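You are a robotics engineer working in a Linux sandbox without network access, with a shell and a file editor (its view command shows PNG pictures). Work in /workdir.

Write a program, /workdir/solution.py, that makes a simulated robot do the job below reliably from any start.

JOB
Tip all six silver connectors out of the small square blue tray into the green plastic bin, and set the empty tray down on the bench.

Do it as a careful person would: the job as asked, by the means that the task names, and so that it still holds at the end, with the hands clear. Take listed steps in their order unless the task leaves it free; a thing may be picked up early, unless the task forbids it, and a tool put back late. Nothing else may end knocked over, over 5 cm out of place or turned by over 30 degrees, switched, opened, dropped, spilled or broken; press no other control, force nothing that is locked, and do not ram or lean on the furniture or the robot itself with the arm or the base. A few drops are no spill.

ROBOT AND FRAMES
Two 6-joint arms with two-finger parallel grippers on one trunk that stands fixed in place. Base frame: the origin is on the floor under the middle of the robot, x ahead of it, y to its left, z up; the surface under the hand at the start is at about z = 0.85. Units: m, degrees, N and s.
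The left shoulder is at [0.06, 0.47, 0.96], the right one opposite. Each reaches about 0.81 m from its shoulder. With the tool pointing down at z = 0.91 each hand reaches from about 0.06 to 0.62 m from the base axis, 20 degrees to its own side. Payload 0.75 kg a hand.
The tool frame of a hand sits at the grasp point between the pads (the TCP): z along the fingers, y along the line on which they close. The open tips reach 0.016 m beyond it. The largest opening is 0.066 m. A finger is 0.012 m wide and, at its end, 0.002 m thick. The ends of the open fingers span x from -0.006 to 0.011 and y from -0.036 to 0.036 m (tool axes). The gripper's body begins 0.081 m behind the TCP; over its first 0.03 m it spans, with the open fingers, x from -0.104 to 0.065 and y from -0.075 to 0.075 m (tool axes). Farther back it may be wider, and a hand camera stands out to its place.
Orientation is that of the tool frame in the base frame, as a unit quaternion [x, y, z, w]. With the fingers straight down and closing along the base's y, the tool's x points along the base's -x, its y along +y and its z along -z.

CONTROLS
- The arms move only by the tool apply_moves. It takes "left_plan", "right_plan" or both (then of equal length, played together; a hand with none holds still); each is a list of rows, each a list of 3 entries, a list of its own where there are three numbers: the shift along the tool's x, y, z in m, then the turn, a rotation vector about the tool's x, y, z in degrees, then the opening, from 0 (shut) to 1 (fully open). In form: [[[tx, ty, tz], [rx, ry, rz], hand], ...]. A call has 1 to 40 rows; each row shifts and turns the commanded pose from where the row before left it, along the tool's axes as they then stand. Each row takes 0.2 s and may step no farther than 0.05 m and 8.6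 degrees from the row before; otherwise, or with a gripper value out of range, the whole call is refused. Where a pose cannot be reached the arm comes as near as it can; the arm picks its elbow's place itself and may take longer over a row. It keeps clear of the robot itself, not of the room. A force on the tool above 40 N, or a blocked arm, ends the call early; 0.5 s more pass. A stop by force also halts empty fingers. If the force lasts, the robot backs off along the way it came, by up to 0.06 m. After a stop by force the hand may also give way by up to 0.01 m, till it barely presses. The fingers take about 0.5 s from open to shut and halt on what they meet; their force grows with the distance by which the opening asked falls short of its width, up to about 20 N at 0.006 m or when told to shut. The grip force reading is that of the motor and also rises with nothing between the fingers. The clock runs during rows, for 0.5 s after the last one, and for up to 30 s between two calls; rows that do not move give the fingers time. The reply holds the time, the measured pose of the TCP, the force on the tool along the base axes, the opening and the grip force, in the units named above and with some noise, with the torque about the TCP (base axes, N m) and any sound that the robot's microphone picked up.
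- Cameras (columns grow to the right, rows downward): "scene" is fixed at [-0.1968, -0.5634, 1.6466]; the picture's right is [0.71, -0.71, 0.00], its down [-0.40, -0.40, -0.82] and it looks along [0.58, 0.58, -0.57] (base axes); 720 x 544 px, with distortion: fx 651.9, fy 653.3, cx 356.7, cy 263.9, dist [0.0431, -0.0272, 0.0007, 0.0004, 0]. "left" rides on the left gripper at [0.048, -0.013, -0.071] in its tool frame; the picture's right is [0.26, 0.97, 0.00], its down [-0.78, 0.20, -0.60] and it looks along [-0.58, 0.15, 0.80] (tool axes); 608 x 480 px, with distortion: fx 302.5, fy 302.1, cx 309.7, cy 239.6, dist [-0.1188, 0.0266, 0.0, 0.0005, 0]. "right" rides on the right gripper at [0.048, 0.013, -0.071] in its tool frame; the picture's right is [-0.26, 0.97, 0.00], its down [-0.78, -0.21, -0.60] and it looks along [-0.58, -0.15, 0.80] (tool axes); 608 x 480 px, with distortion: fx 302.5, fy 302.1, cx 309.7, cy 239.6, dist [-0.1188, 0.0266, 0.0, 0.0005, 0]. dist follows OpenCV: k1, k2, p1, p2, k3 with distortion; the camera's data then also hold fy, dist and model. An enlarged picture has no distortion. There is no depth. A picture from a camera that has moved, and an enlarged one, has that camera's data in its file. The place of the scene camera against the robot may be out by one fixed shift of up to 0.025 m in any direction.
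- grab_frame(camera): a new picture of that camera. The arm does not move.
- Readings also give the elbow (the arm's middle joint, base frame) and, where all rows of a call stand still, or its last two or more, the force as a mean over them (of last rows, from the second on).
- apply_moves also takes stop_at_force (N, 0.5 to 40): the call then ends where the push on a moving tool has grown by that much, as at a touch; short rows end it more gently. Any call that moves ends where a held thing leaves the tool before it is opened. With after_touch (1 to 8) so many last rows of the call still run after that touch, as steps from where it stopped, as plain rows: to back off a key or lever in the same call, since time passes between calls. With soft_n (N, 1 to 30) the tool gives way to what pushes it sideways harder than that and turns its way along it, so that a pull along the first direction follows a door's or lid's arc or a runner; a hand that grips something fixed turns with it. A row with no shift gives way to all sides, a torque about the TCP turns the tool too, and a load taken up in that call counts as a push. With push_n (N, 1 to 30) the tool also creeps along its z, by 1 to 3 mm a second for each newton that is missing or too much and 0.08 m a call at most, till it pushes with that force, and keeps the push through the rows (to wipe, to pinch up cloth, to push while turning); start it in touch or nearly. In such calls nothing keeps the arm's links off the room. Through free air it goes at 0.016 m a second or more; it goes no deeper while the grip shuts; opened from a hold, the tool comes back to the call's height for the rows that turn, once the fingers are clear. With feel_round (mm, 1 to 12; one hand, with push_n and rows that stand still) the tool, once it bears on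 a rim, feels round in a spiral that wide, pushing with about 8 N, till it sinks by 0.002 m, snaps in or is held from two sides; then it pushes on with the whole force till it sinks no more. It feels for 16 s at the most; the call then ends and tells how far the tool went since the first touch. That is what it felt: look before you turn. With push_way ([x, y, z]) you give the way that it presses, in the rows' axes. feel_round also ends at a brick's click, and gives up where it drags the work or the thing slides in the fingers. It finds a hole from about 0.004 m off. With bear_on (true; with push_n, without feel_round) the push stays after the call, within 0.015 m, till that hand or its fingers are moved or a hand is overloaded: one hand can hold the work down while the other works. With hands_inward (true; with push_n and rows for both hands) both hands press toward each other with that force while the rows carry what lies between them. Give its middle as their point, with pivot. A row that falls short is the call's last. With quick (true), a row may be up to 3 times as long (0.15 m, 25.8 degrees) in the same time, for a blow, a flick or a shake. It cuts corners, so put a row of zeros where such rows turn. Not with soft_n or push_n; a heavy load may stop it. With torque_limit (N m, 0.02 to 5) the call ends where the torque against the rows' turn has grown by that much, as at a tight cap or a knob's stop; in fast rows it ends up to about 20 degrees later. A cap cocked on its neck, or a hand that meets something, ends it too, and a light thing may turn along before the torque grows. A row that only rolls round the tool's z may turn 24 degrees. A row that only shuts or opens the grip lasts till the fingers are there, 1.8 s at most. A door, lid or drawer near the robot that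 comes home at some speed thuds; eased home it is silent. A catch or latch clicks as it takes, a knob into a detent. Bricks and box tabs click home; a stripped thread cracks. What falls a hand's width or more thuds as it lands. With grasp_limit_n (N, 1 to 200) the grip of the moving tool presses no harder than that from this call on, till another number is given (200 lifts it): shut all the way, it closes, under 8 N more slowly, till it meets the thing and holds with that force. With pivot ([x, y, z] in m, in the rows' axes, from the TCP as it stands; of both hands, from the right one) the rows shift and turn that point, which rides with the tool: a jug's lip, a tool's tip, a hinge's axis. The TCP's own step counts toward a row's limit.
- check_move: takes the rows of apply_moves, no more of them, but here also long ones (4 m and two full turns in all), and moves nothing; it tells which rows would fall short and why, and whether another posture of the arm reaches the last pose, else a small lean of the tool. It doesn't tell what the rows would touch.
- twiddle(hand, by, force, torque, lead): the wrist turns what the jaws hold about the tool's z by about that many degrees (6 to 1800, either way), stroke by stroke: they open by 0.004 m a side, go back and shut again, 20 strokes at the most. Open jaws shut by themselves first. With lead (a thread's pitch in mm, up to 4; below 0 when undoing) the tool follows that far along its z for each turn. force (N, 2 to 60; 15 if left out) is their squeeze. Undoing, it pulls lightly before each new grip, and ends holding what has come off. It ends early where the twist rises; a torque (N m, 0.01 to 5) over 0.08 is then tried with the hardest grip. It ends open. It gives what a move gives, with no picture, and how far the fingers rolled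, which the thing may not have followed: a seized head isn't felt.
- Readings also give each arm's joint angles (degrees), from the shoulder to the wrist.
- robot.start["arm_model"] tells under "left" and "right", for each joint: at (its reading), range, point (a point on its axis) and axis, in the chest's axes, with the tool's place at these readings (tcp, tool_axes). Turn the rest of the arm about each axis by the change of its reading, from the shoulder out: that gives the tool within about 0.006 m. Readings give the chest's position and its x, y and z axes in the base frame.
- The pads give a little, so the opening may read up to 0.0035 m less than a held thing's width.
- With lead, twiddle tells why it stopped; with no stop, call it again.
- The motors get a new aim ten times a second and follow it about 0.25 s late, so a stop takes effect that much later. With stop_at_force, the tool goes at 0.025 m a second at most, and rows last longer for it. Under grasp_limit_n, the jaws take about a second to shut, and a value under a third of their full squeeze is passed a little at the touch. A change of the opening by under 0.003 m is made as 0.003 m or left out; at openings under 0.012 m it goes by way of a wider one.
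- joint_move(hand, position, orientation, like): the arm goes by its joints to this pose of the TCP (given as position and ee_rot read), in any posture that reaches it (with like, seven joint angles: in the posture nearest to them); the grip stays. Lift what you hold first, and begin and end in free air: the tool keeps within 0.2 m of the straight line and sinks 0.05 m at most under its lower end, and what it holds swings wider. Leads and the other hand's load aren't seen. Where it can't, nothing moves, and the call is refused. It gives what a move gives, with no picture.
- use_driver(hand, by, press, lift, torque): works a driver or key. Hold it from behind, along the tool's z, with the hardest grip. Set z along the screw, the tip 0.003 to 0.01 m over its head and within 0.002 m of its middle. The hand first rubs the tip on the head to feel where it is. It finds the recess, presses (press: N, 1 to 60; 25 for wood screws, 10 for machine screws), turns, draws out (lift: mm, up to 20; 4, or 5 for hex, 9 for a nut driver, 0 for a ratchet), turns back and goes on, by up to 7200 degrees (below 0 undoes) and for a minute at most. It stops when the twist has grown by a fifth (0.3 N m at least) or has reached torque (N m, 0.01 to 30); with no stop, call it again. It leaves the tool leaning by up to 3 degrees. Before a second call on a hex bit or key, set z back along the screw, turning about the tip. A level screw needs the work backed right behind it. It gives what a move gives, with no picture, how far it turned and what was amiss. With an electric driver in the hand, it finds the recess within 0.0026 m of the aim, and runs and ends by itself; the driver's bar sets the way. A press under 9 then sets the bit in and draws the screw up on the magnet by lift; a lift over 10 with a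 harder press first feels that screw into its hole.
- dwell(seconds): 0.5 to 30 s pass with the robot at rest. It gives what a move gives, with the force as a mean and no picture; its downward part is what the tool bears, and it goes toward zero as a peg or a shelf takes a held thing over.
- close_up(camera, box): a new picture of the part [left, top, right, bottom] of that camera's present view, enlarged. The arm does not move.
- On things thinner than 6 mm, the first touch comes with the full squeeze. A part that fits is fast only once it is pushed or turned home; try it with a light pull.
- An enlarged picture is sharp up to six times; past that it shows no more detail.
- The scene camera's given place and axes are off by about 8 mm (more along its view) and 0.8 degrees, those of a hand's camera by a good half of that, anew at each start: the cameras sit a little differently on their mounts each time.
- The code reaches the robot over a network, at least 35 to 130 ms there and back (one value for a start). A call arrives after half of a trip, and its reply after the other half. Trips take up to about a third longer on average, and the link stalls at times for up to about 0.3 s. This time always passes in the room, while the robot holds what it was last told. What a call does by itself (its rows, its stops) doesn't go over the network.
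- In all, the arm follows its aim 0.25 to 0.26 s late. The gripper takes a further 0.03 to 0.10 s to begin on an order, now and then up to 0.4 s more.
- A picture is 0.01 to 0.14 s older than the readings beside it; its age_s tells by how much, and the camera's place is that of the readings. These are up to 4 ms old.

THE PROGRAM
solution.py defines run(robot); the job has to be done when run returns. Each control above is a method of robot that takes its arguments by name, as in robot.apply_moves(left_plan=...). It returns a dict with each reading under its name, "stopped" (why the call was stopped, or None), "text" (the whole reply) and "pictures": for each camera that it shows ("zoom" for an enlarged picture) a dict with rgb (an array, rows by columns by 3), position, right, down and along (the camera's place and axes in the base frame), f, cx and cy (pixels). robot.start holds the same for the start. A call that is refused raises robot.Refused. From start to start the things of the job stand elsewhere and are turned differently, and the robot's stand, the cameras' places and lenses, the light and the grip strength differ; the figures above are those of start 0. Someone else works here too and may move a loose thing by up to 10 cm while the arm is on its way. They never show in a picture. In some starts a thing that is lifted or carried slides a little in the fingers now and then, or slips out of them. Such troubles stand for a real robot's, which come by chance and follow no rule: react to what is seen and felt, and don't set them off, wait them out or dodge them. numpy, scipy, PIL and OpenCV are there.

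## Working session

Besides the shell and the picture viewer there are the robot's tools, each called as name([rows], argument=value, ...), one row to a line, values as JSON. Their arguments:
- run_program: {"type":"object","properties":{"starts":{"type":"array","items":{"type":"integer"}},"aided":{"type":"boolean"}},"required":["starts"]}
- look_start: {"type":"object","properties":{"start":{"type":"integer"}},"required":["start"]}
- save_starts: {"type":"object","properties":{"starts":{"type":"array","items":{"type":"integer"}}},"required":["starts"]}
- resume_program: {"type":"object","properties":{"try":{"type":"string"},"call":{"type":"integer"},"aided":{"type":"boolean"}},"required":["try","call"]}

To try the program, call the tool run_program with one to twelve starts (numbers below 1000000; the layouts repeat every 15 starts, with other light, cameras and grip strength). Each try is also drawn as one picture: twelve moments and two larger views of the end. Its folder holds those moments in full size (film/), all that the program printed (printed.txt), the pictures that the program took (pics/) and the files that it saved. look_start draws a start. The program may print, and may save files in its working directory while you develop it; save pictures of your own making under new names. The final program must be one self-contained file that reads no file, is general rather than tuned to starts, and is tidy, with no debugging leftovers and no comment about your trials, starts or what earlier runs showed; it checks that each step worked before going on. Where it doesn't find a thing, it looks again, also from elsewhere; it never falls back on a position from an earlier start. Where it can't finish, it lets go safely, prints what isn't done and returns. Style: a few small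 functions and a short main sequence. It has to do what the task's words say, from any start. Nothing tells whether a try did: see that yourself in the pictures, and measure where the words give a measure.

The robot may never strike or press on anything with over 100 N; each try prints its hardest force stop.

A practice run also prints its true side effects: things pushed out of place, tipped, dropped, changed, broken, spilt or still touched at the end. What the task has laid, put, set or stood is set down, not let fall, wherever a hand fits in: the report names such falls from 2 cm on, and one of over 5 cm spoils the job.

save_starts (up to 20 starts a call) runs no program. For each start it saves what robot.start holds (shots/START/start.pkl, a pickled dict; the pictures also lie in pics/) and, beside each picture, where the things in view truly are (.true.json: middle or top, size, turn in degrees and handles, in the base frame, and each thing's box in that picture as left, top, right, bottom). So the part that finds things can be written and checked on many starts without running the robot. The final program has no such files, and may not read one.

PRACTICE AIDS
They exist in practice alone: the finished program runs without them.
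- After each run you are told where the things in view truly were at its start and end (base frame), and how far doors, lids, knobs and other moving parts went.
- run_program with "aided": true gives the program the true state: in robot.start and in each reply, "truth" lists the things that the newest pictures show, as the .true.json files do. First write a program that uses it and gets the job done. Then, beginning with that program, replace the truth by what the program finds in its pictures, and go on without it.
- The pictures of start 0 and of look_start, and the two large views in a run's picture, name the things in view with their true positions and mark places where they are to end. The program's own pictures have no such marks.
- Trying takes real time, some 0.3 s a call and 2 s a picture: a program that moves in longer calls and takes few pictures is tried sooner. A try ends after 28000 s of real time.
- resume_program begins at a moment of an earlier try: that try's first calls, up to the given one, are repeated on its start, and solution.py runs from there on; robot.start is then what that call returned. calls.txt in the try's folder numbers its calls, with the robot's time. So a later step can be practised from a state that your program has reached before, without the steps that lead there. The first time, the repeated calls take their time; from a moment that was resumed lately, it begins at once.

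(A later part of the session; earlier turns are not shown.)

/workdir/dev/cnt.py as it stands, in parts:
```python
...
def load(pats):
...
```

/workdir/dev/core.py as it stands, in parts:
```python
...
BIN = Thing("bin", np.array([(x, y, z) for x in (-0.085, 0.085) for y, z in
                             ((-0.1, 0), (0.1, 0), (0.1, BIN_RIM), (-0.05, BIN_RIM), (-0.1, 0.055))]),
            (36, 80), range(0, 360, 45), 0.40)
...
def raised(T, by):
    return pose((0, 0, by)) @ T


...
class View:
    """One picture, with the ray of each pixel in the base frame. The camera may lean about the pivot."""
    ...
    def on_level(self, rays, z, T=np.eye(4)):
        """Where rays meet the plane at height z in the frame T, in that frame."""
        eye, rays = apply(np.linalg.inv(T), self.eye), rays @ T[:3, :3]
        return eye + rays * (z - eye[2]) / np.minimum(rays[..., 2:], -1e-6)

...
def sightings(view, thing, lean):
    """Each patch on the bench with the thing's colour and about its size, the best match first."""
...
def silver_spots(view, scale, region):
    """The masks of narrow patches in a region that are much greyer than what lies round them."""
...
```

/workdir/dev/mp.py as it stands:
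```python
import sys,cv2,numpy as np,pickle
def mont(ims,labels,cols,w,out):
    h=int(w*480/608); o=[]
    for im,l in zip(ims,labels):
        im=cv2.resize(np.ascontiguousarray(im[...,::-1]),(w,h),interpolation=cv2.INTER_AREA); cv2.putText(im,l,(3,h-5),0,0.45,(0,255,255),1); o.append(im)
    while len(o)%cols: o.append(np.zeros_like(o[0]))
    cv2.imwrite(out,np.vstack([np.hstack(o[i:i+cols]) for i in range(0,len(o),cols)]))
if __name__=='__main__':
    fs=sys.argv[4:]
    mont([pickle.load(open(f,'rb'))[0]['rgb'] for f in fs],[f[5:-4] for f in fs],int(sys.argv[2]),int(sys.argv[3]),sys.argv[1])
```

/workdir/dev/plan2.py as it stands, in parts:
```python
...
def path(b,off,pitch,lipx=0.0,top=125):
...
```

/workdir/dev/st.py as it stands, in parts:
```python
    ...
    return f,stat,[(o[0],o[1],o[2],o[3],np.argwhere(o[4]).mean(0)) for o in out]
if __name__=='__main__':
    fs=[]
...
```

```bash
cd /workdir; cat > dev/lg.py <<'E'
import sys,re
for l in open(sys.argv[1]+'/log.txt'):
    l=l.rstrip()
    n=re.match(r'\d+',l)
    if n: cur=int(n[0])
    if not int(sys.argv[2])<=cur<=int(sys.argv[3]): continue
    l=re.sub(r", \(' bin'.*",'',l).replace("(right hand): ",'').replace('; the commanded pose is now the measured one','').replace("[('tray', ",'T')
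    if ' PIC ' in l: l=l.split(' T[')[0]
    if 'see' in l and float(re.search(r' f ([0-9.]+)',l)[1])<0.7: continue
    l=re.sub(r' F \[.*?\]','',l)
    print(re.sub(r' +',' ',l))
E
python dev/lg.py runs/018_start43 32 131
```

```text
32 36.1 r pinch 2 [0.4029, -0.1877, 0.8876] trail [-2 0 3] o 0.0179 T[0.416, -0.13, 0.858], -168.0, 0)
33 PIC right pinch
 see tray [ 0.4128 -0.1292 0.8495] yaw 12.1 lean [ 0. -0.] e 0.98 f 0.94 tip [-15.5 -55. 21.5]
34 38.1 r pinch 6 [0.4268, -0.1833, 0.8694] trail [ 1 1 11] o 0.0179 T[0.416, -0.13, 0.858], -168.0, 0)
35 39.5 r grip 3 [0.4271, -0.183, 0.8693] trail [ 1 1 11] o 0.002 T[0.417, -0.131, 0.858], -168.0, 0)
36 42.1 r carry_to_bin 10 [0.4255, -0.1844, 0.983] trail [ -2 -1 -61] o 0.0 stopped in row 8 the held thing left the tool T[0.421, -0.155, 0.858], -173.0, 0)
37 43.5 r grip 3 [0.4258, -0.1844, 0.9834] trail [0 0 0] o 0.018 T[0.421, -0.155, 0.858], -173.0, 0)
38 44.5 r find 2 [0.4254, -0.1846, 1.0246] trail [ 0 0 -15] o 0.018 T[0.421, -0.155, 0.858], -173.0, 0)
39 47.1 r find 10 [0.3747, -0.1335, 1.0421] trail [-1 -1 2] o 0.0655 T[0.421, -0.155, 0.858], -173.0, 0)
40 PIC right find
 see tray [ 0.4205 -0.1522 0.8497] yaw 7.1 lean [-0.5 -0.1] e 1.00 f 0.96 tip [-52.9 18.1 178.1]
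41 50.1 r pinch 10 [0.3077, -0.2207, 0.9373] trail [2 2 1] o 0.0655 T[0.421, -0.155, 0.858], -173.0, 0)
42 PIC right pinch
 see tray [ 0.4189 -0.1534 0.8492] yaw 6.8 lean [-0.5 0.2] e 1.00 f 0.95 tip [-112.3 -53.2 71.7]
 see tray [ 0.5246 -0.3833 0.8634] yaw -9.4 lean [-4. 4.3] e 0.50 f 0.75 tip [-233.7 128.5 58.1]
43 52.2 r pinch 6 [0.3649, -0.2187, 0.9149] trail [-4 -3 2] o 0.018 T[0.421, -0.155, 0.858], -173.0, 0)
44 PIC right pinch
 see tray [ 0.4185 -0.1539 0.8491] yaw 6.9 lean [0. 0.] e 1.00 f 0.95 tip [-54.3 -57.5 48.9]
45 53.8 r pinch 3 [0.3948, -0.2139, 0.8947] trail [-2 -2 1] o 0.018 T[0.421, -0.155, 0.858], -173.0, 0)
46 PIC right pinch
 see tray [ 0.4182 -0.154 0.8492] yaw 7.1 lean [ 0. -0.] e 0.74 f 0.95 tip [-24. -55.9 29.3]
47 54.8 r pinch 1 [0.4046, -0.2126, 0.8898] trail [-2 -2 3] o 0.018 T[0.421, -0.155, 0.858], -173.0, 0)
48 PIC right pinch
 see tray [ 0.418 -0.154 0.849] yaw 7.2 lean [-0. -0.] e 0.77 f 0.96 tip [-13.9 -56.3 23.8]
49 56.8 r pinch 6 [0.4271, -0.2061, 0.8691] trail [ 1 2 10] o 0.018 T[0.421, -0.155, 0.858], -173.0, 0)
50 58.2 r grip 3 [0.4276, -0.2062, 0.869] trail [ 1 2 10] o 0.002 T[0.42, -0.154, 0.858], -173.0, 0)
51 60.8 r carry_to_bin 10 [0.4256, -0.2059, 1.0303] trail [ -2 0 -14] o 0.002 T[0.417, -0.155, 1.014], -172.0, 3)
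52 PIC right check_hold
 see tray [ 0.4178 -0.1546 1.0062] yaw 8.8 lean [ 0.3 -3.4] e 0.94 f 0.99 tip [ 5. -52.1 7.4]
53 PIC left moved
 see bin [0.335 0.2043 0.848 ] yaw -168.0 lean [-0.3 -0.2] e 0.87 f 0.97
 path D 0.725 nose 12 back [11, 10, 1, 5, 3, 0, 0, 0, 0, 0, 0, 0, 0]
54 64.7 r carry_to_bin 13 [0.4022, 0.1074, 1.0417] trail [-1 -1 -4] o 0.002 T[0.365, 0.143, 1.026], -137.0, 3)
55 PIC left moved
 see bin [0.3351 0.2041 0.8477] yaw -168.0 lean [-0.3 -0.2] e 0.74 f 0.93
 path D 0.725 nose 12 back [11, 10, 1, 5, 3, 0, 0, 0, 0, 0, 0, 0, 0]
56 73.2 r tip_out 38 [0.2706, 0.1889, 1.1336] trail [-1 1 -4] o 0.002 thud T[0.313, 0.187, 1.097], -93.0, 120)
57 74.4 r grip 3 [0.2702, 0.1893, 1.1347] trail [-1 1 -3] o 0.002 T[0.312, 0.187, 1.099], -93.0, 121)
58 80.0 r tip_out 25 [0.4026, 0.1118, 1.0467] trail [ -1 4 -19] o 0.0019 T[0.364, 0.145, 1.022], -137.0, 7)
59 83.2 r set_down 13 [0.429, -0.2001, 1.0364] trail [ 1 6 -8] o 0.0019 T[0.418, -0.15, 1.012], -172.0, 8)
60 PIC left moved
 see bin [0.3354 0.2044 0.848 ] yaw -167.8 lean [-0.3 -0.2] e 0.86 f 0.96
61 85.6 r set_down 8 [0.4302, -0.2036, 0.9068] trail [3 3 8] o 0.0019 T[0.422, -0.152, 0.885], -173.0, 10)
62 87.4 r set_down 6 [0.4312, -0.2043, 0.8767] trail [ 7 5 18] o 0.0019 T[0.421, -0.152, 0.858], -173.0, 0)
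63 89.7 r grip 3 [0.4311, -0.2042, 0.8769] trail [ 6 5 19] o 0.0179 T[0.421, -0.152, 0.858], -173.0, 0)
64 91.5 r find 6 [0.4323, -0.2039, 1.0278] trail [ 1 0 -12] o 0.0179 T[0.421, -0.152, 0.858], -173.0, 0)
65 94.3 r find 11 [0.3783, -0.1604, 1.0412] trail [ 0 -4 1] o 0.0655 T[0.421, -0.152, 0.858], -173.0, 0)
66 PIC right find
 see tray [ 0.4221 -0.1482 0.8494] yaw 97.5 lean [-0.9 0. ] e 1.00 f 0.98 tip [-12.1 54.7 177.4]
67 97.2 r withdraw 10 [0.3038, -0.4707, 1.1501] trail [ 3 -1 -8] o 0.0655 T[0.421, -0.152, 0.858], -173.0, 0)
68 102.4 l count_missing 23 [0.3173, 0.2062, 1.1494] trail [-5 -2 -7] o 0.066 T[0.421, -0.152, 0.858], -173.0, 0)
69 PIC left count_missing
 see bin [0.3367 0.1971 0.8523] yaw -168.4 lean [-0.8 0.7] e 0.99 f 0.98
 count 2
71 103.8 l count_missing 2 [0.3222, 0.2032, 1.1069] trail [-1 -5 -9] o 0.066 T[0.421, -0.152, 0.858], -173.0, 0)
72 PIC left count_missing
 see bin [0.3357 0.1973 0.8517] yaw -168.4 lean [-0.9 0.5] e 0.97 f 0.99
 count 2
74 109.4 l find 23 [0.2601, 0.2167, 1.1508] trail [-1 -2 -7] o 0.066 T[0.421, -0.152, 0.858], -173.0, 0)
75 PIC left find
 see bin [0.3316 0.2008 0.8513] yaw -167.9 lean [ 0.5 -0.7] e 1.00 f 0.99
76 111.5 l locate 5 [0.1383, 0.3175, 1.1991] trail [-1 -9 -3] o 0.066 T[0.421, -0.152, 0.858], -173.0, 0)
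77 PIC left locate
 see bin [0.3348 0.2056 0.8478] yaw -167.9 lean [-0.5 -0.3] e 0.86 f 0.96
78 114.4 r find_stray 10 [0.3789, -0.1543, 1.0415] trail [-1 -2 2] o 0.0655 T[0.421, -0.152, 0.858], -173.0, 0)
79 PIC right find_stray
 stray [ 0.436 -0.011] err [0 5 0] area 302 in tool [-166 70 158]
80 115.9 r find_stray 3 [0.3653, -0.0632, 1.0412] trail [ 0 -4 1] o 0.0655 T[0.421, -0.152, 0.858], -173.0, 0)
81 PIC right find_stray
 stray [ 0.437 -0.012] err [1 4 0] area 316 in tool [-68 -22 191]
 sgrip closing 171 slant 15 open 0.028
82 117.7 r return_stray 5 [0.4336, -0.0161, 1.0166] trail [-3 -2 0] o 0.0285 T[0.421, -0.152, 0.858], -173.0, 0)
83 119.5 r return_stray 6 [0.4351, -0.0161, 0.9169] trail [ -1 -2 -19] o 0.0285 T[0.421, -0.152, 0.858], -173.0, 0)
84 PIC right return_stray
 stray [ 0.435 -0.012] err [-1 4 0] area 258 in tool [10 -1 59]
85 120.5 r return_stray 1 [0.4354, -0.014, 0.911] trail [ -1 -2 -20] o 0.0285 T[0.421, -0.152, 0.858], -173.0, 0)
86 PIC right return_stray
 stray [ 0.435 -0.012] err [-1 4 0] area 259 in tool [13 0 53]
87 121.9 r return_stray 2 [0.4353, -0.0142, 0.8966] trail [ -1 -2 -14] o 0.0285 T[0.421, -0.152, 0.858], -173.0, 0)
88 PIC right return_stray
 stray [ 0.435 -0.012] err [-1 4 0] area 246 in tool [ 9 0 39]
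89 123.7 r return_stray 5 [0.4392, -0.0117, 0.8839] trail [2 0 7] o 0.0285 T[0.421, -0.152, 0.858], -173.0, 0)
90 125.1 r grip 3 [0.4383, -0.0118, 0.8814] trail [ 1 -1 4] o 0.0 T[0.421, -0.152, 0.858], -173.0, 0)
91 126.9 r grip 3 [0.4385, -0.0125, 0.8819] trail [ 1 -1 5] o 0.008 T[0.421, -0.152, 0.858], -173.0, 0)
92 128.6 r find 5 [0.437, -0.0136, 1.0363] trail [-2 -1 -4] o 0.008 T[0.421, -0.152, 0.858], -173.0, 0)
94 131.6 r find 7 [0.3812, -0.1497, 1.0198] trail [ 1 3 -20] o 0.0657 T[0.421, -0.152, 0.858], -173.0, 0)
95 PIC right find
 see tray [ 0.4212 -0.1485 0.8493] yaw 97.5 lean [-0.9 -0.2] e 1.00 f 0.99 tip [ -2.6 50.2 157. ]
96 132.8 r find_stray 1 [0.3804, -0.1507, 1.02] trail [ 1 2 -20] o 0.0657 T[0.421, -0.152, 0.858], -173.0, 0)
97 PIC right find_stray
 stray [ 0.411 -0.023] err [ 5 -2 0] area 140 in tool [-140 74 136]
 stray [ 0.436 -0.011] err [0 5 0] area 310 in tool [-166 67 130]
98 134.4 r find_stray 3 [0.3468, -0.0657, 1.031] trail [-4 -5 -9] o 0.0657 T[0.421, -0.152, 0.858], -173.0, 0)
99 PIC right find_stray
 stray [ 0.406 -0.02 ] err [0 1 0] area 333 in tool [-77 -19 172]
 sgrip closing 67 slant 15 open 0.032
100 137.5 r return_stray 11 [0.4032, -0.0229, 1.0054] trail [ -2 -4 -11] o 0.0317 T[0.421, -0.152, 0.858], -173.0, 0)
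101 139.3 r return_stray 6 [0.4036, -0.0243, 0.9078] trail [ -1 -5 -28] o 0.0317 T[0.421, -0.152, 0.858], -173.0, 0)
102 PIC right return_stray
 stray [ 0.406 -0.022] err [ 0 -1 0] area 326 in tool [12 6 49]
103 140.3 r return_stray 1 [0.4039, -0.0215, 0.9109] trail [ -1 -6 -28] o 0.0317 T[0.421, -0.152, 0.858], -173.0, 0)
104 PIC right return_stray
 stray [ 0.406 -0.022] err [ 0 -1 0] area 331 in tool [12 0 53]
105 141.5 r return_stray 2 [0.4048, -0.0186, 0.9017] trail [ -1 -4 -18] o 0.0317 T[0.421, -0.152, 0.858], -173.0, 0)
106 PIC right return_stray
 stray [ 0.405 -0.022] err [-1 -1 0] area 289 in tool [10 -4 44]
107 143.5 r return_stray 6 [0.4037, -0.0172, 0.8754] trail [-2 -1 -5] o 0.0317 T[0.421, -0.152, 0.858], -173.0, 0)
108 144.9 r grip 3 [0.4033, -0.017, 0.8749] trail [-2 -1 -6] o 0.0113 T[0.421, -0.152, 0.858], -173.0, 0)
109 146.0 r return_stray 9 [0.4009, -0.0209, 0.8853] trail [-19 127 -34] o 0.0 stopped in row 3 the held thing left the tool T[0.421, -0.152, 0.858], -173.0, 0)
110 148.3 r grip 3 [0.4011, -0.0204, 0.8849] trail [0 0 0] o 0.008 T[0.421, -0.152, 0.858], -173.0, 0)
111 149.9 r find 5 [0.3993, -0.0233, 1.0272] trail [ -2 -3 -13] o 0.008 T[0.421, -0.152, 0.858], -173.0, 0)
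112 PIC scene likely_places
 see tray [ 0.5847 -0.4512 0.8478] yaw 89.0 lean [1.5 0.1] e 0.99 f 0.76 tip [406.4 195.5 176.3]
113 153.5 r find 13 [0.5298, -0.4285, 1.0391] trail [-3 0 -1] o 0.066 T[0.421, -0.152, 0.858], -173.0, 0)
114 PIC right find
 see tray [ 0.5593 -0.4213 0.8626] yaw 90.4 lean [ 0.7 -0.2] e 0.95 f 0.77 tip [ -7.6 39.5 161.9]
115 154.6 r find 1 [0.5202, -0.4035, 1.0517] trail [-2 -3 -1] o 0.066 T[0.421, -0.152, 0.858], -173.0, 0)
116 PIC right find
 see tray [ 0.4195 -0.1534 0.8501] yaw 98.2 lean [0.2 0.1] e 1.00 f 0.99 tip [-260. -52. 187.7]
 see tray [ 0.5569 -0.4141 0.8616] yaw 0.1 lean [-1.2 -0.9] e 0.96 f 0.77 tip [-48.8 11.3 176.3]
117 157.4 r find 10 [0.3101, -0.1591, 1.0335] trail [ 1 0 -7] o 0.066 T[0.421, -0.152, 0.858], -173.0, 0)
118 PIC right find
 see tray [ 0.4233 -0.1503 0.8497] yaw 97.6 lean [-0.1 0.4] e 1.00 f 0.99 tip [ -0.2 123.1 169.5]
119 159.4 r find 5 [0.4488, -0.1665, 1.0402] trail [-2 2 0] o 0.066 T[0.421, -0.152, 0.858], -173.0, 0)
120 PIC right find
 see tray [ 0.4208 -0.1494 0.8499] yaw 97.5 lean [-0.7 -0.4] e 1.00 f 0.99 tip [-23.9 -17.6 174.4]
121 161.5 r find 6 [0.2935, -0.0421, 1.0402] trail [-1 2 0] o 0.066 T[0.421, -0.152, 0.858], -173.0, 0)
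122 PIC right find
 see tray [ 0.4217 -0.153 0.8466] yaw 7.5 lean [ 0.4 -0.5] e 1.00 f 0.99 tip [-119.2 120.7 178.1]
123 163.1 r find 4 [0.4184, -0.0613, 1.0406] trail [-6 1 1] o 0.066 T[0.421, -0.152, 0.858], -173.0, 0)
124 PIC right find
 see tray [ 0.4231 -0.1491 0.8486] yaw 7.2 lean [-0.5 0.2] e 1.00 f 0.98 tip [ 3.4 85.5 174.9]
125 165.5 r find 8 [0.3108, -0.291, 1.0339] trail [ 3 5 -6] o 0.066 T[0.421, -0.152, 0.858], -173.0, 0)
126 PIC right find
 see tray [ 0.4215 -0.1472 0.8482] yaw 97.4 lean [-0.6 -0.5] e 1.00 f 0.98 tip [-133. 139.9 171.7]
127 167.4 r find 5 [0.4753, -0.2856, 1.0393] trail [-4 3 -1] o 0.066 T[0.421, -0.152, 0.858], -173.0, 0)
128 PIC right find
 see tray [ 0.4218 -0.1452 0.8543] yaw 97.9 lean [-2. 0.] e 1.00 f 0.99 tip [-148.2 -22.9 170.7]
 see tray [ 0.5584 -0.422 0.8481] yaw 0.9 lean [-0.4 -1.2] e 0.64 f 0.78 tip [-91.5 134.4 177.2]
129 170.1 r withdraw 9 [0.3062, -0.4697, 1.1558] trail [ 6 0 -2] o 0.066 T[0.421, -0.152, 0.858], -173.0, 0)
130 172.1 l withdraw 7 [0.2926, 0.461, 1.1574] trail [-8 -9 -1] o 0.066 T[0.421, -0.152, 0.858], -173.0, 0)
shifts [array([ 0.0046, 0.0011, -0.0041]), array([ 0.002 , -0.0007, -0.0006])]
```

View /workdir/runs/018_start43/film.png

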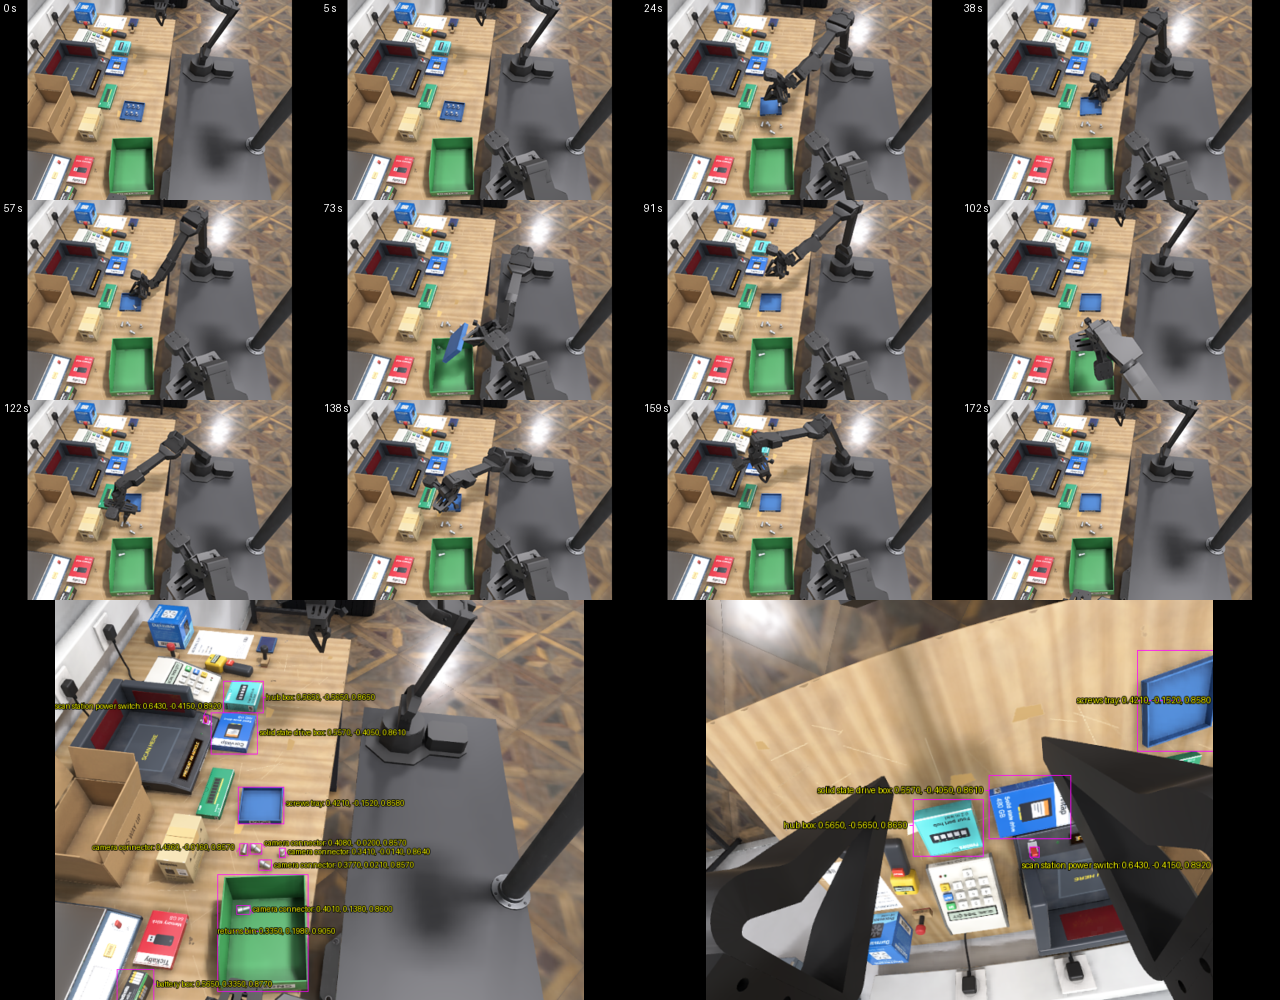

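```bash
cd /workdir; python dev/lg.py runs/018_start43 16 25; sed -n '88,114p' runs/018_start43/calls.txt; ls runs/018_start43 | grep -v pkl; ls runs/018_start43/film; python dev/mp.py dev/zm.png 3 520 runs/018_start43/p0{79,88,97}.pkl runs/018_start43/p1{02,06}.pkl runs/018_start43/z069.pkl
```

```text
16 PIC right pinch
 see tray [ 0.3978 -0.0989 0.8491] yaw 0.2 lean [ 0. -0.] e 0.49 f 0.89 tip [-13.7 -55.4 22.6]
17 17.7 r pinch 6 [0.399, -0.1502, 0.8691] trail [-1 0 6] o 0.0184 T[0.4, -0.1, 0.858], -180.0, 0)
18 19.1 r grip 3 [0.3998, -0.15, 0.8689] trail [0 0 6] o 0.002 T[0.4, -0.097, 0.858], -180.0, 0)
19 21.7 r carry_to_bin 10 [0.4, -0.151, 1.0224] trail [ 0 -1 -21] o 0.002 T[0.4, -0.1, 1.008], -180.0, 3)
20 PIC right check_hold
 see tray [ 0.4013 -0.0996 0.9986] yaw -1.9 lean [-4.2 4.9] e 0.55 f 0.95 tip [ 7.7 -50.5 8.5]
21 PIC left moved
 see bin [0.3352 0.2044 0.8478] yaw -168.0 lean [-0.3 -0.2] e 0.86 f 0.96
 path D 0.725 nose 12 back [11, 10, 2, 5, 4, 0, 0, 0, 0, 0, 0, 0, 0]
22 24.3 r carry_to_bin 11 [0.4017, -0.0418, 1.0393] trail [ -1 -149 -7] o 0.0 stopped in row 5 the held thing left the tool thud, thud, thud T[0.416, -0.13, 0.858], -168.0, 0)
23 25.7 r grip 3 [0.4017, -0.0418, 1.0393] trail [0 0 0] o 0.018 T[0.416, -0.13, 0.858], -168.0, 0)
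24 28.3 r find 10 [0.3578, -0.1059, 1.0447] trail [-1 0 5] o 0.0657 T[0.416, -0.13, 0.858], -168.0, 0)
25 PIC right find
 see tray [ 0.4173 -0.1259 0.8497] yaw 102.2 lean [-0.9 0.2] e 1.00 f 0.96 tip [ 26.1 63.3 180.4]
88 122.0 s grab_frame
89 123.7 s apply_moves
90 125.1 s apply_moves
91 126.9 s apply_moves
92 128.6 s apply_moves
93 129.5 s joint_move
94 131.6 s apply_moves
95 131.7 s grab_frame
96 132.8 s apply_moves
97 132.9 s grab_frame
98 134.4 s apply_moves
99 134.5 s grab_frame
100 137.5 s apply_moves
101 139.3 s apply_moves
102 139.4 s grab_frame
103 140.3 s apply_moves
104 140.4 s grab_frame
105 141.5 s apply_moves
106 141.6 s grab_frame
107 143.5 s apply_moves
108 144.9 s apply_moves
109 146.0 s apply_moves
110 148.3 s apply_moves
111 149.9 s apply_moves
112 150.1 s grab_frame
113 153.5 s apply_moves
114 153.6 s grab_frame
calls.txt
film
film.png
log.txt
pics
printed.txt
solution.py
00_0s.png
01_5s.png
02_24s.png
03_38s.png
04_57s.png
05_73s.png
06_91s.png
07_102s.png
08_122s.png
09_138s.png
10_159s.png
11_172s.png
```

View /workdir/dev/zm.png

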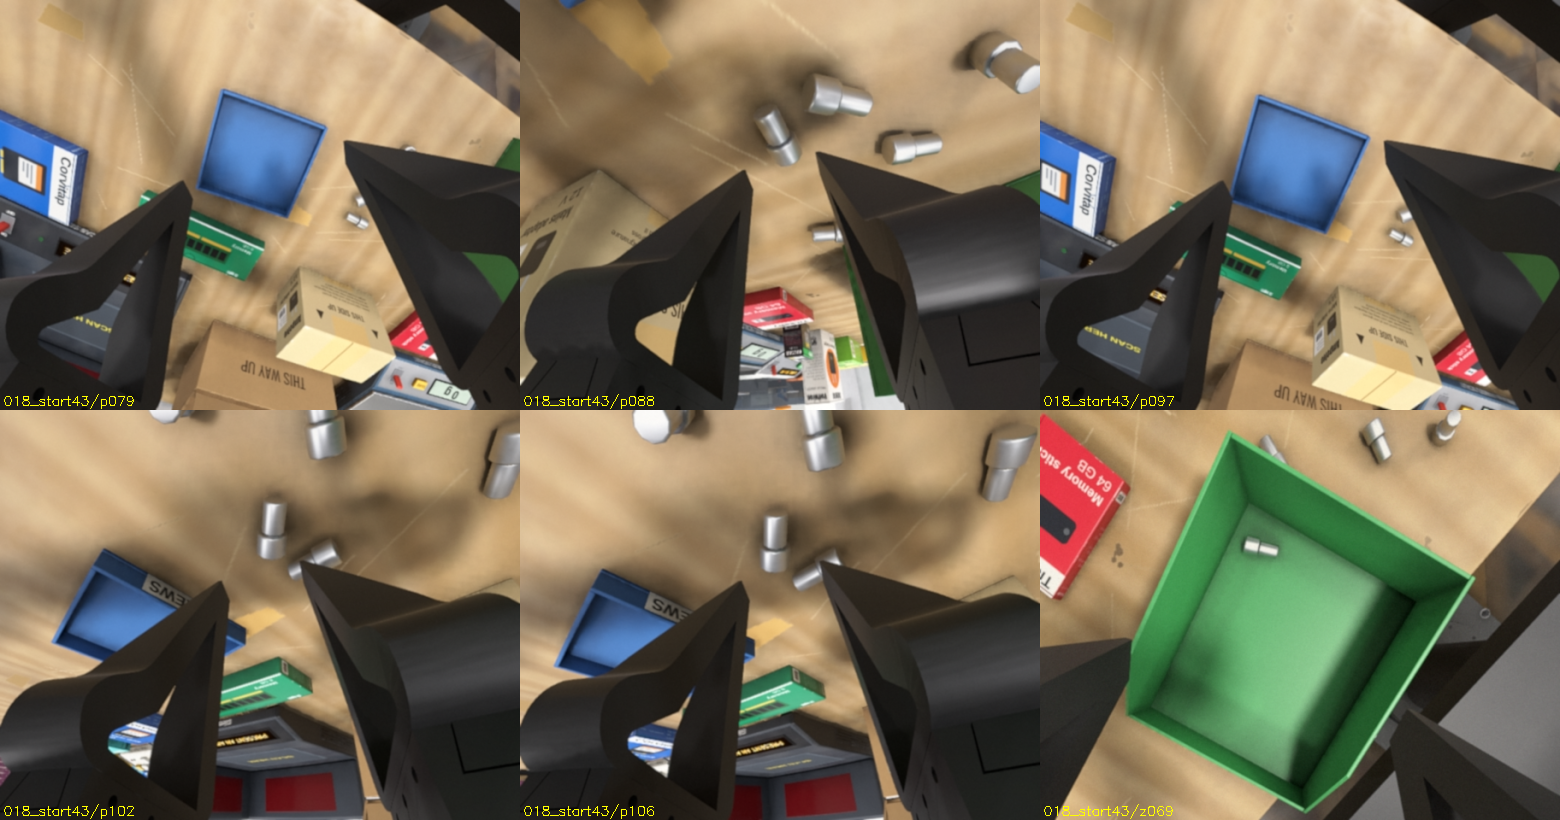

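```bash
cd /workdir; python - <<'E'
import glob,re,numpy as np
np.set_printoptions(precision=1,suppress=True,linewidth=200)
A=[]
for d in sorted(glob.glob('runs/01[257]_*')):
    L=open(d+'/log.txt').read().split('\n'); r=[]
    for i,l in enumerate(L):
        if ('PIC right find' in l or 'PIC right pinch' in l) and len(r)<2 and 'see tray' in L[i+1]:
            t=np.array(eval(re.search(r"\('tray', (\[.*?\])",l)[1]))-[0,0,.008]
            p=np.array(re.search(r'see tray \[(.*?)\]',L[i+1])[1].split(),float); ln=np.array(re.search(r'lean \[(.*?)\]',L[i+1])[1].split(),float)
            r.append([*(p-t)*1000,*ln])
    A.append(np.ravel(r))
A=np.array(A); print('find: err xyz, lean; pinch: err xyz, lean'); print(A.mean(0)); print(A.std(0)); print(abs(A).max(0))
E
grep -n "^9[0-4] \|^11[01] " runs/018_start43/log.txt | cut -c1-150
python - <<'E'
import pickle,glob,sys
sys.path.insert(0,'/workdir/dev')
from core import *
for f in sorted(glob.glob('/workdir/runs/01[578]_*/z*.pkl')):
    p,t=pickle.load(open(f.replace('/z','/p'),'rb')); c,_=pickle.load(open(f,'rb'))
    T=sightings(View(p),BIN,3)[0].seen; v=View(c)
    scale=v.scale(raised(T,0.01)); floor=(abs(v.on_level(v.rays,0.01,T))<BIN.corners.max(axis=0)+0.002).all(-1)
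    print(f[14:],sorted(round(s.sum()/scale**2*1e6) for s in silver_spots(v,scale,floor)))
E
```

```text
find: err xyz, lean; pinch: err xyz, lean
[ 31.1 -53.8   0.7  -0.2   0.6   9.6 -16.5   1.1  -0.1   0.3]
[ 63.  117.3   2.2   1.3   1.3  39.4  74.4   3.1   1.8   1.4]
[179.4 328.6   8.5   3.8   4.1 175.4 313.7  10.7   4.3   2.7]
138:90 125.1 r grip 3 [0.4383, -0.0118, 0.8814] trail [ 1 -1  4] o 0.0 F [-3.2, -2.6, 2.1]   [('tray', [0.421, -0.152, 0.858], -173.0, 0), (' bin', [0
139:91 126.9 r grip 3 [0.4385, -0.0125, 0.8819] trail [ 1 -1  5] o 0.008 F [0.7, -0.6, -0.4]   [('tray', [0.421, -0.152, 0.858], -173.0, 0), (' bin', 
140:92 128.6 r find 5 [0.437, -0.0136, 1.0363] trail [-2 -1 -4] o 0.008 F [-10.5, -11.8, -4.1]   [('tray', [0.421, -0.152, 0.858], -173.0, 0), (' bin'
141:94 131.6 r find 7 [0.3812, -0.1497, 1.0198] trail [  1   3 -20] o 0.0657 F [18.0, 18.2, 5.2]   [('tray', [0.421, -0.152, 0.858], -173.0, 0), (' bi
166:110 148.3 r grip 3 [0.4011, -0.0204, 0.8849] trail [0 0 0] o 0.008 F [-2.1, -3.2, -1.0]   [('tray', [0.421, -0.152, 0.858], -173.0, 0), (' bin', [
167:111 149.9 r find 5 [0.3993, -0.0233, 1.0272] trail [ -2  -3 -13] o 0.008 F [-5.6, -9.7, -1.4]   [('tray', [0.421, -0.152, 0.858], -173.0, 0), (' b
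015_start40/z052.pkl [156, 164, 164, 228, 255, 261]
015_start41/z037.pkl [15, 184, 248, 251, 258, 276, 294]
015_start42/z052.pkl [242, 243, 248, 250, 271, 273]
015_start43/z038.pkl [258, 260, 295, 344, 427]
015_start44/z052.pkl [21, 234, 235, 252, 253, 359]
015_start45/z037.pkl [13, 28, 130, 181, 203, 210, 225, 262, 268]
015_start46/z037.pkl [67, 159, 227, 343, 446]
015_start47/z041.pkl [163, 175, 224, 228, 241, 277]
015_start48/z038.pkl [213, 290, 442, 453]
015_start49/z066.pkl [191, 208, 216, 219, 239, 264]
015_start50/z037.pkl [184, 233, 234, 242, 247, 291]
015_start51/z037.pkl [26, 172, 177, 211, 215, 237, 249]
017_start32/z037.pkl [165, 187, 226, 237, 248, 258]
017_start43/z068.pkl [245, 246, 280, 316]
017_start43/z071.pkl [244, 248, 283, 316]
017_start48/z037.pkl [202, 220, 227, 266, 274, 324]
017_start49/z054.pkl [147, 218, 226, 241, 249, 298]
017_start58/z052.pkl [221, 237, 262, 263, 265, 283]
017_start61/z037.pkl [162, 231, 232, 232, 238, 252]
017_start62/z037.pkl [51, 117, 156, 193, 242, 255, 309]
017_start63/z037.pkl [198, 229, 251, 252, 254, 281]
017_start73/z037.pkl [153, 173, 208, 217, 228, 231]
017_start76/z037.pkl [31, 194, 220, 234, 242, 253, 284]
018_start43/z069.pkl [333]
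018_start43/z072.pkl [340]
```

```bash
cd /workdir; cat > dev/cnt3.py <<'E'
import pickle,glob,sys,os
sys.path.insert(0,'/workdir/dev')
from core import *
cache='/workdir/dev/cnt3.pkl'
C=pickle.load(open(cache,'rb')) if os.path.exists(cache) else {}
for f in sorted(glob.glob('/workdir/runs/0*_*/z*.pkl')):
    if f in C or int(f[14:17])<15: continue
    p,t=pickle.load(open(f.replace('/z','/p'),'rb')); c,_=pickle.load(open(f,'rb'))
    C[f]=(sightings(View(p),BIN,3)[0].seen,t)
pickle.dump(C,open(cache,'wb'))
if __name__=='__main__':
  for f,(T,t) in C.items():
    v=View(pickle.load(open(f,'rb'))[0])
    scale=v.scale(raised(T,0.01)); floor=(abs(v.on_level(v.rays,0.01,T))<BIN.corners.max(axis=0)+0.002).all(-1)
    o=[]
    for s in silver_spots(v,scale,floor):
        a=s.sum()/scale**2*1e6; P=np.argwhere(s).astype(np.float32); r=np.sort(cv2.minAreaRect(P)[1])/scale*1e3
        if a>290 or a<150: o.append('%d(%.0fx%.0f h%d)'%(a,*r,cv2.contourArea(cv2.convexHull(P))/scale**2*1e6))
    print(f[14:],*o)
E
python dev/cnt3.py
```

```text
015_start40/z052.pkl
015_start41/z037.pkl 294(12x30 h293) 15(2x4 h9)
015_start42/z052.pkl
015_start43/z038.pkl 343(13x32 h341) 294(9x32 h282) 427(20x37 h511)
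015_start44/z052.pkl 20(4x5 h16) 359(25x27 h501)
015_start45/z037.pkl 28(5x6 h23) 130(10x22 h151) 12(2x4 h8)
015_start46/z037.pkl 67(9x11 h66) 342(23x28 h431) 446(26x31 h569)
015_start47/z041.pkl
015_start48/z038.pkl 290(13x30 h303) 453(27x33 h615) 442(29x29 h554)
015_start49/z066.pkl
015_start50/z037.pkl 290(11x29 h286)
015_start51/z037.pkl 25(4x6 h21)
017_start32/z037.pkl
017_start43/z068.pkl 315(13x32 h326)
017_start43/z071.pkl 316(13x33 h340)
017_start48/z037.pkl 324(12x31 h320)
017_start49/z054.pkl 298(11x32 h305) 147(12x13 h133)
017_start58/z052.pkl
017_start61/z037.pkl
017_start62/z037.pkl 51(5x10 h45) 308(12x33 h343) 116(7x22 h119)
017_start63/z037.pkl
017_start73/z037.pkl
017_start76/z037.pkl 30(4x7 h25)
018_start43/z069.pkl 333(13x32 h332)
018_start43/z072.pkl 340(13x32 h341)
```

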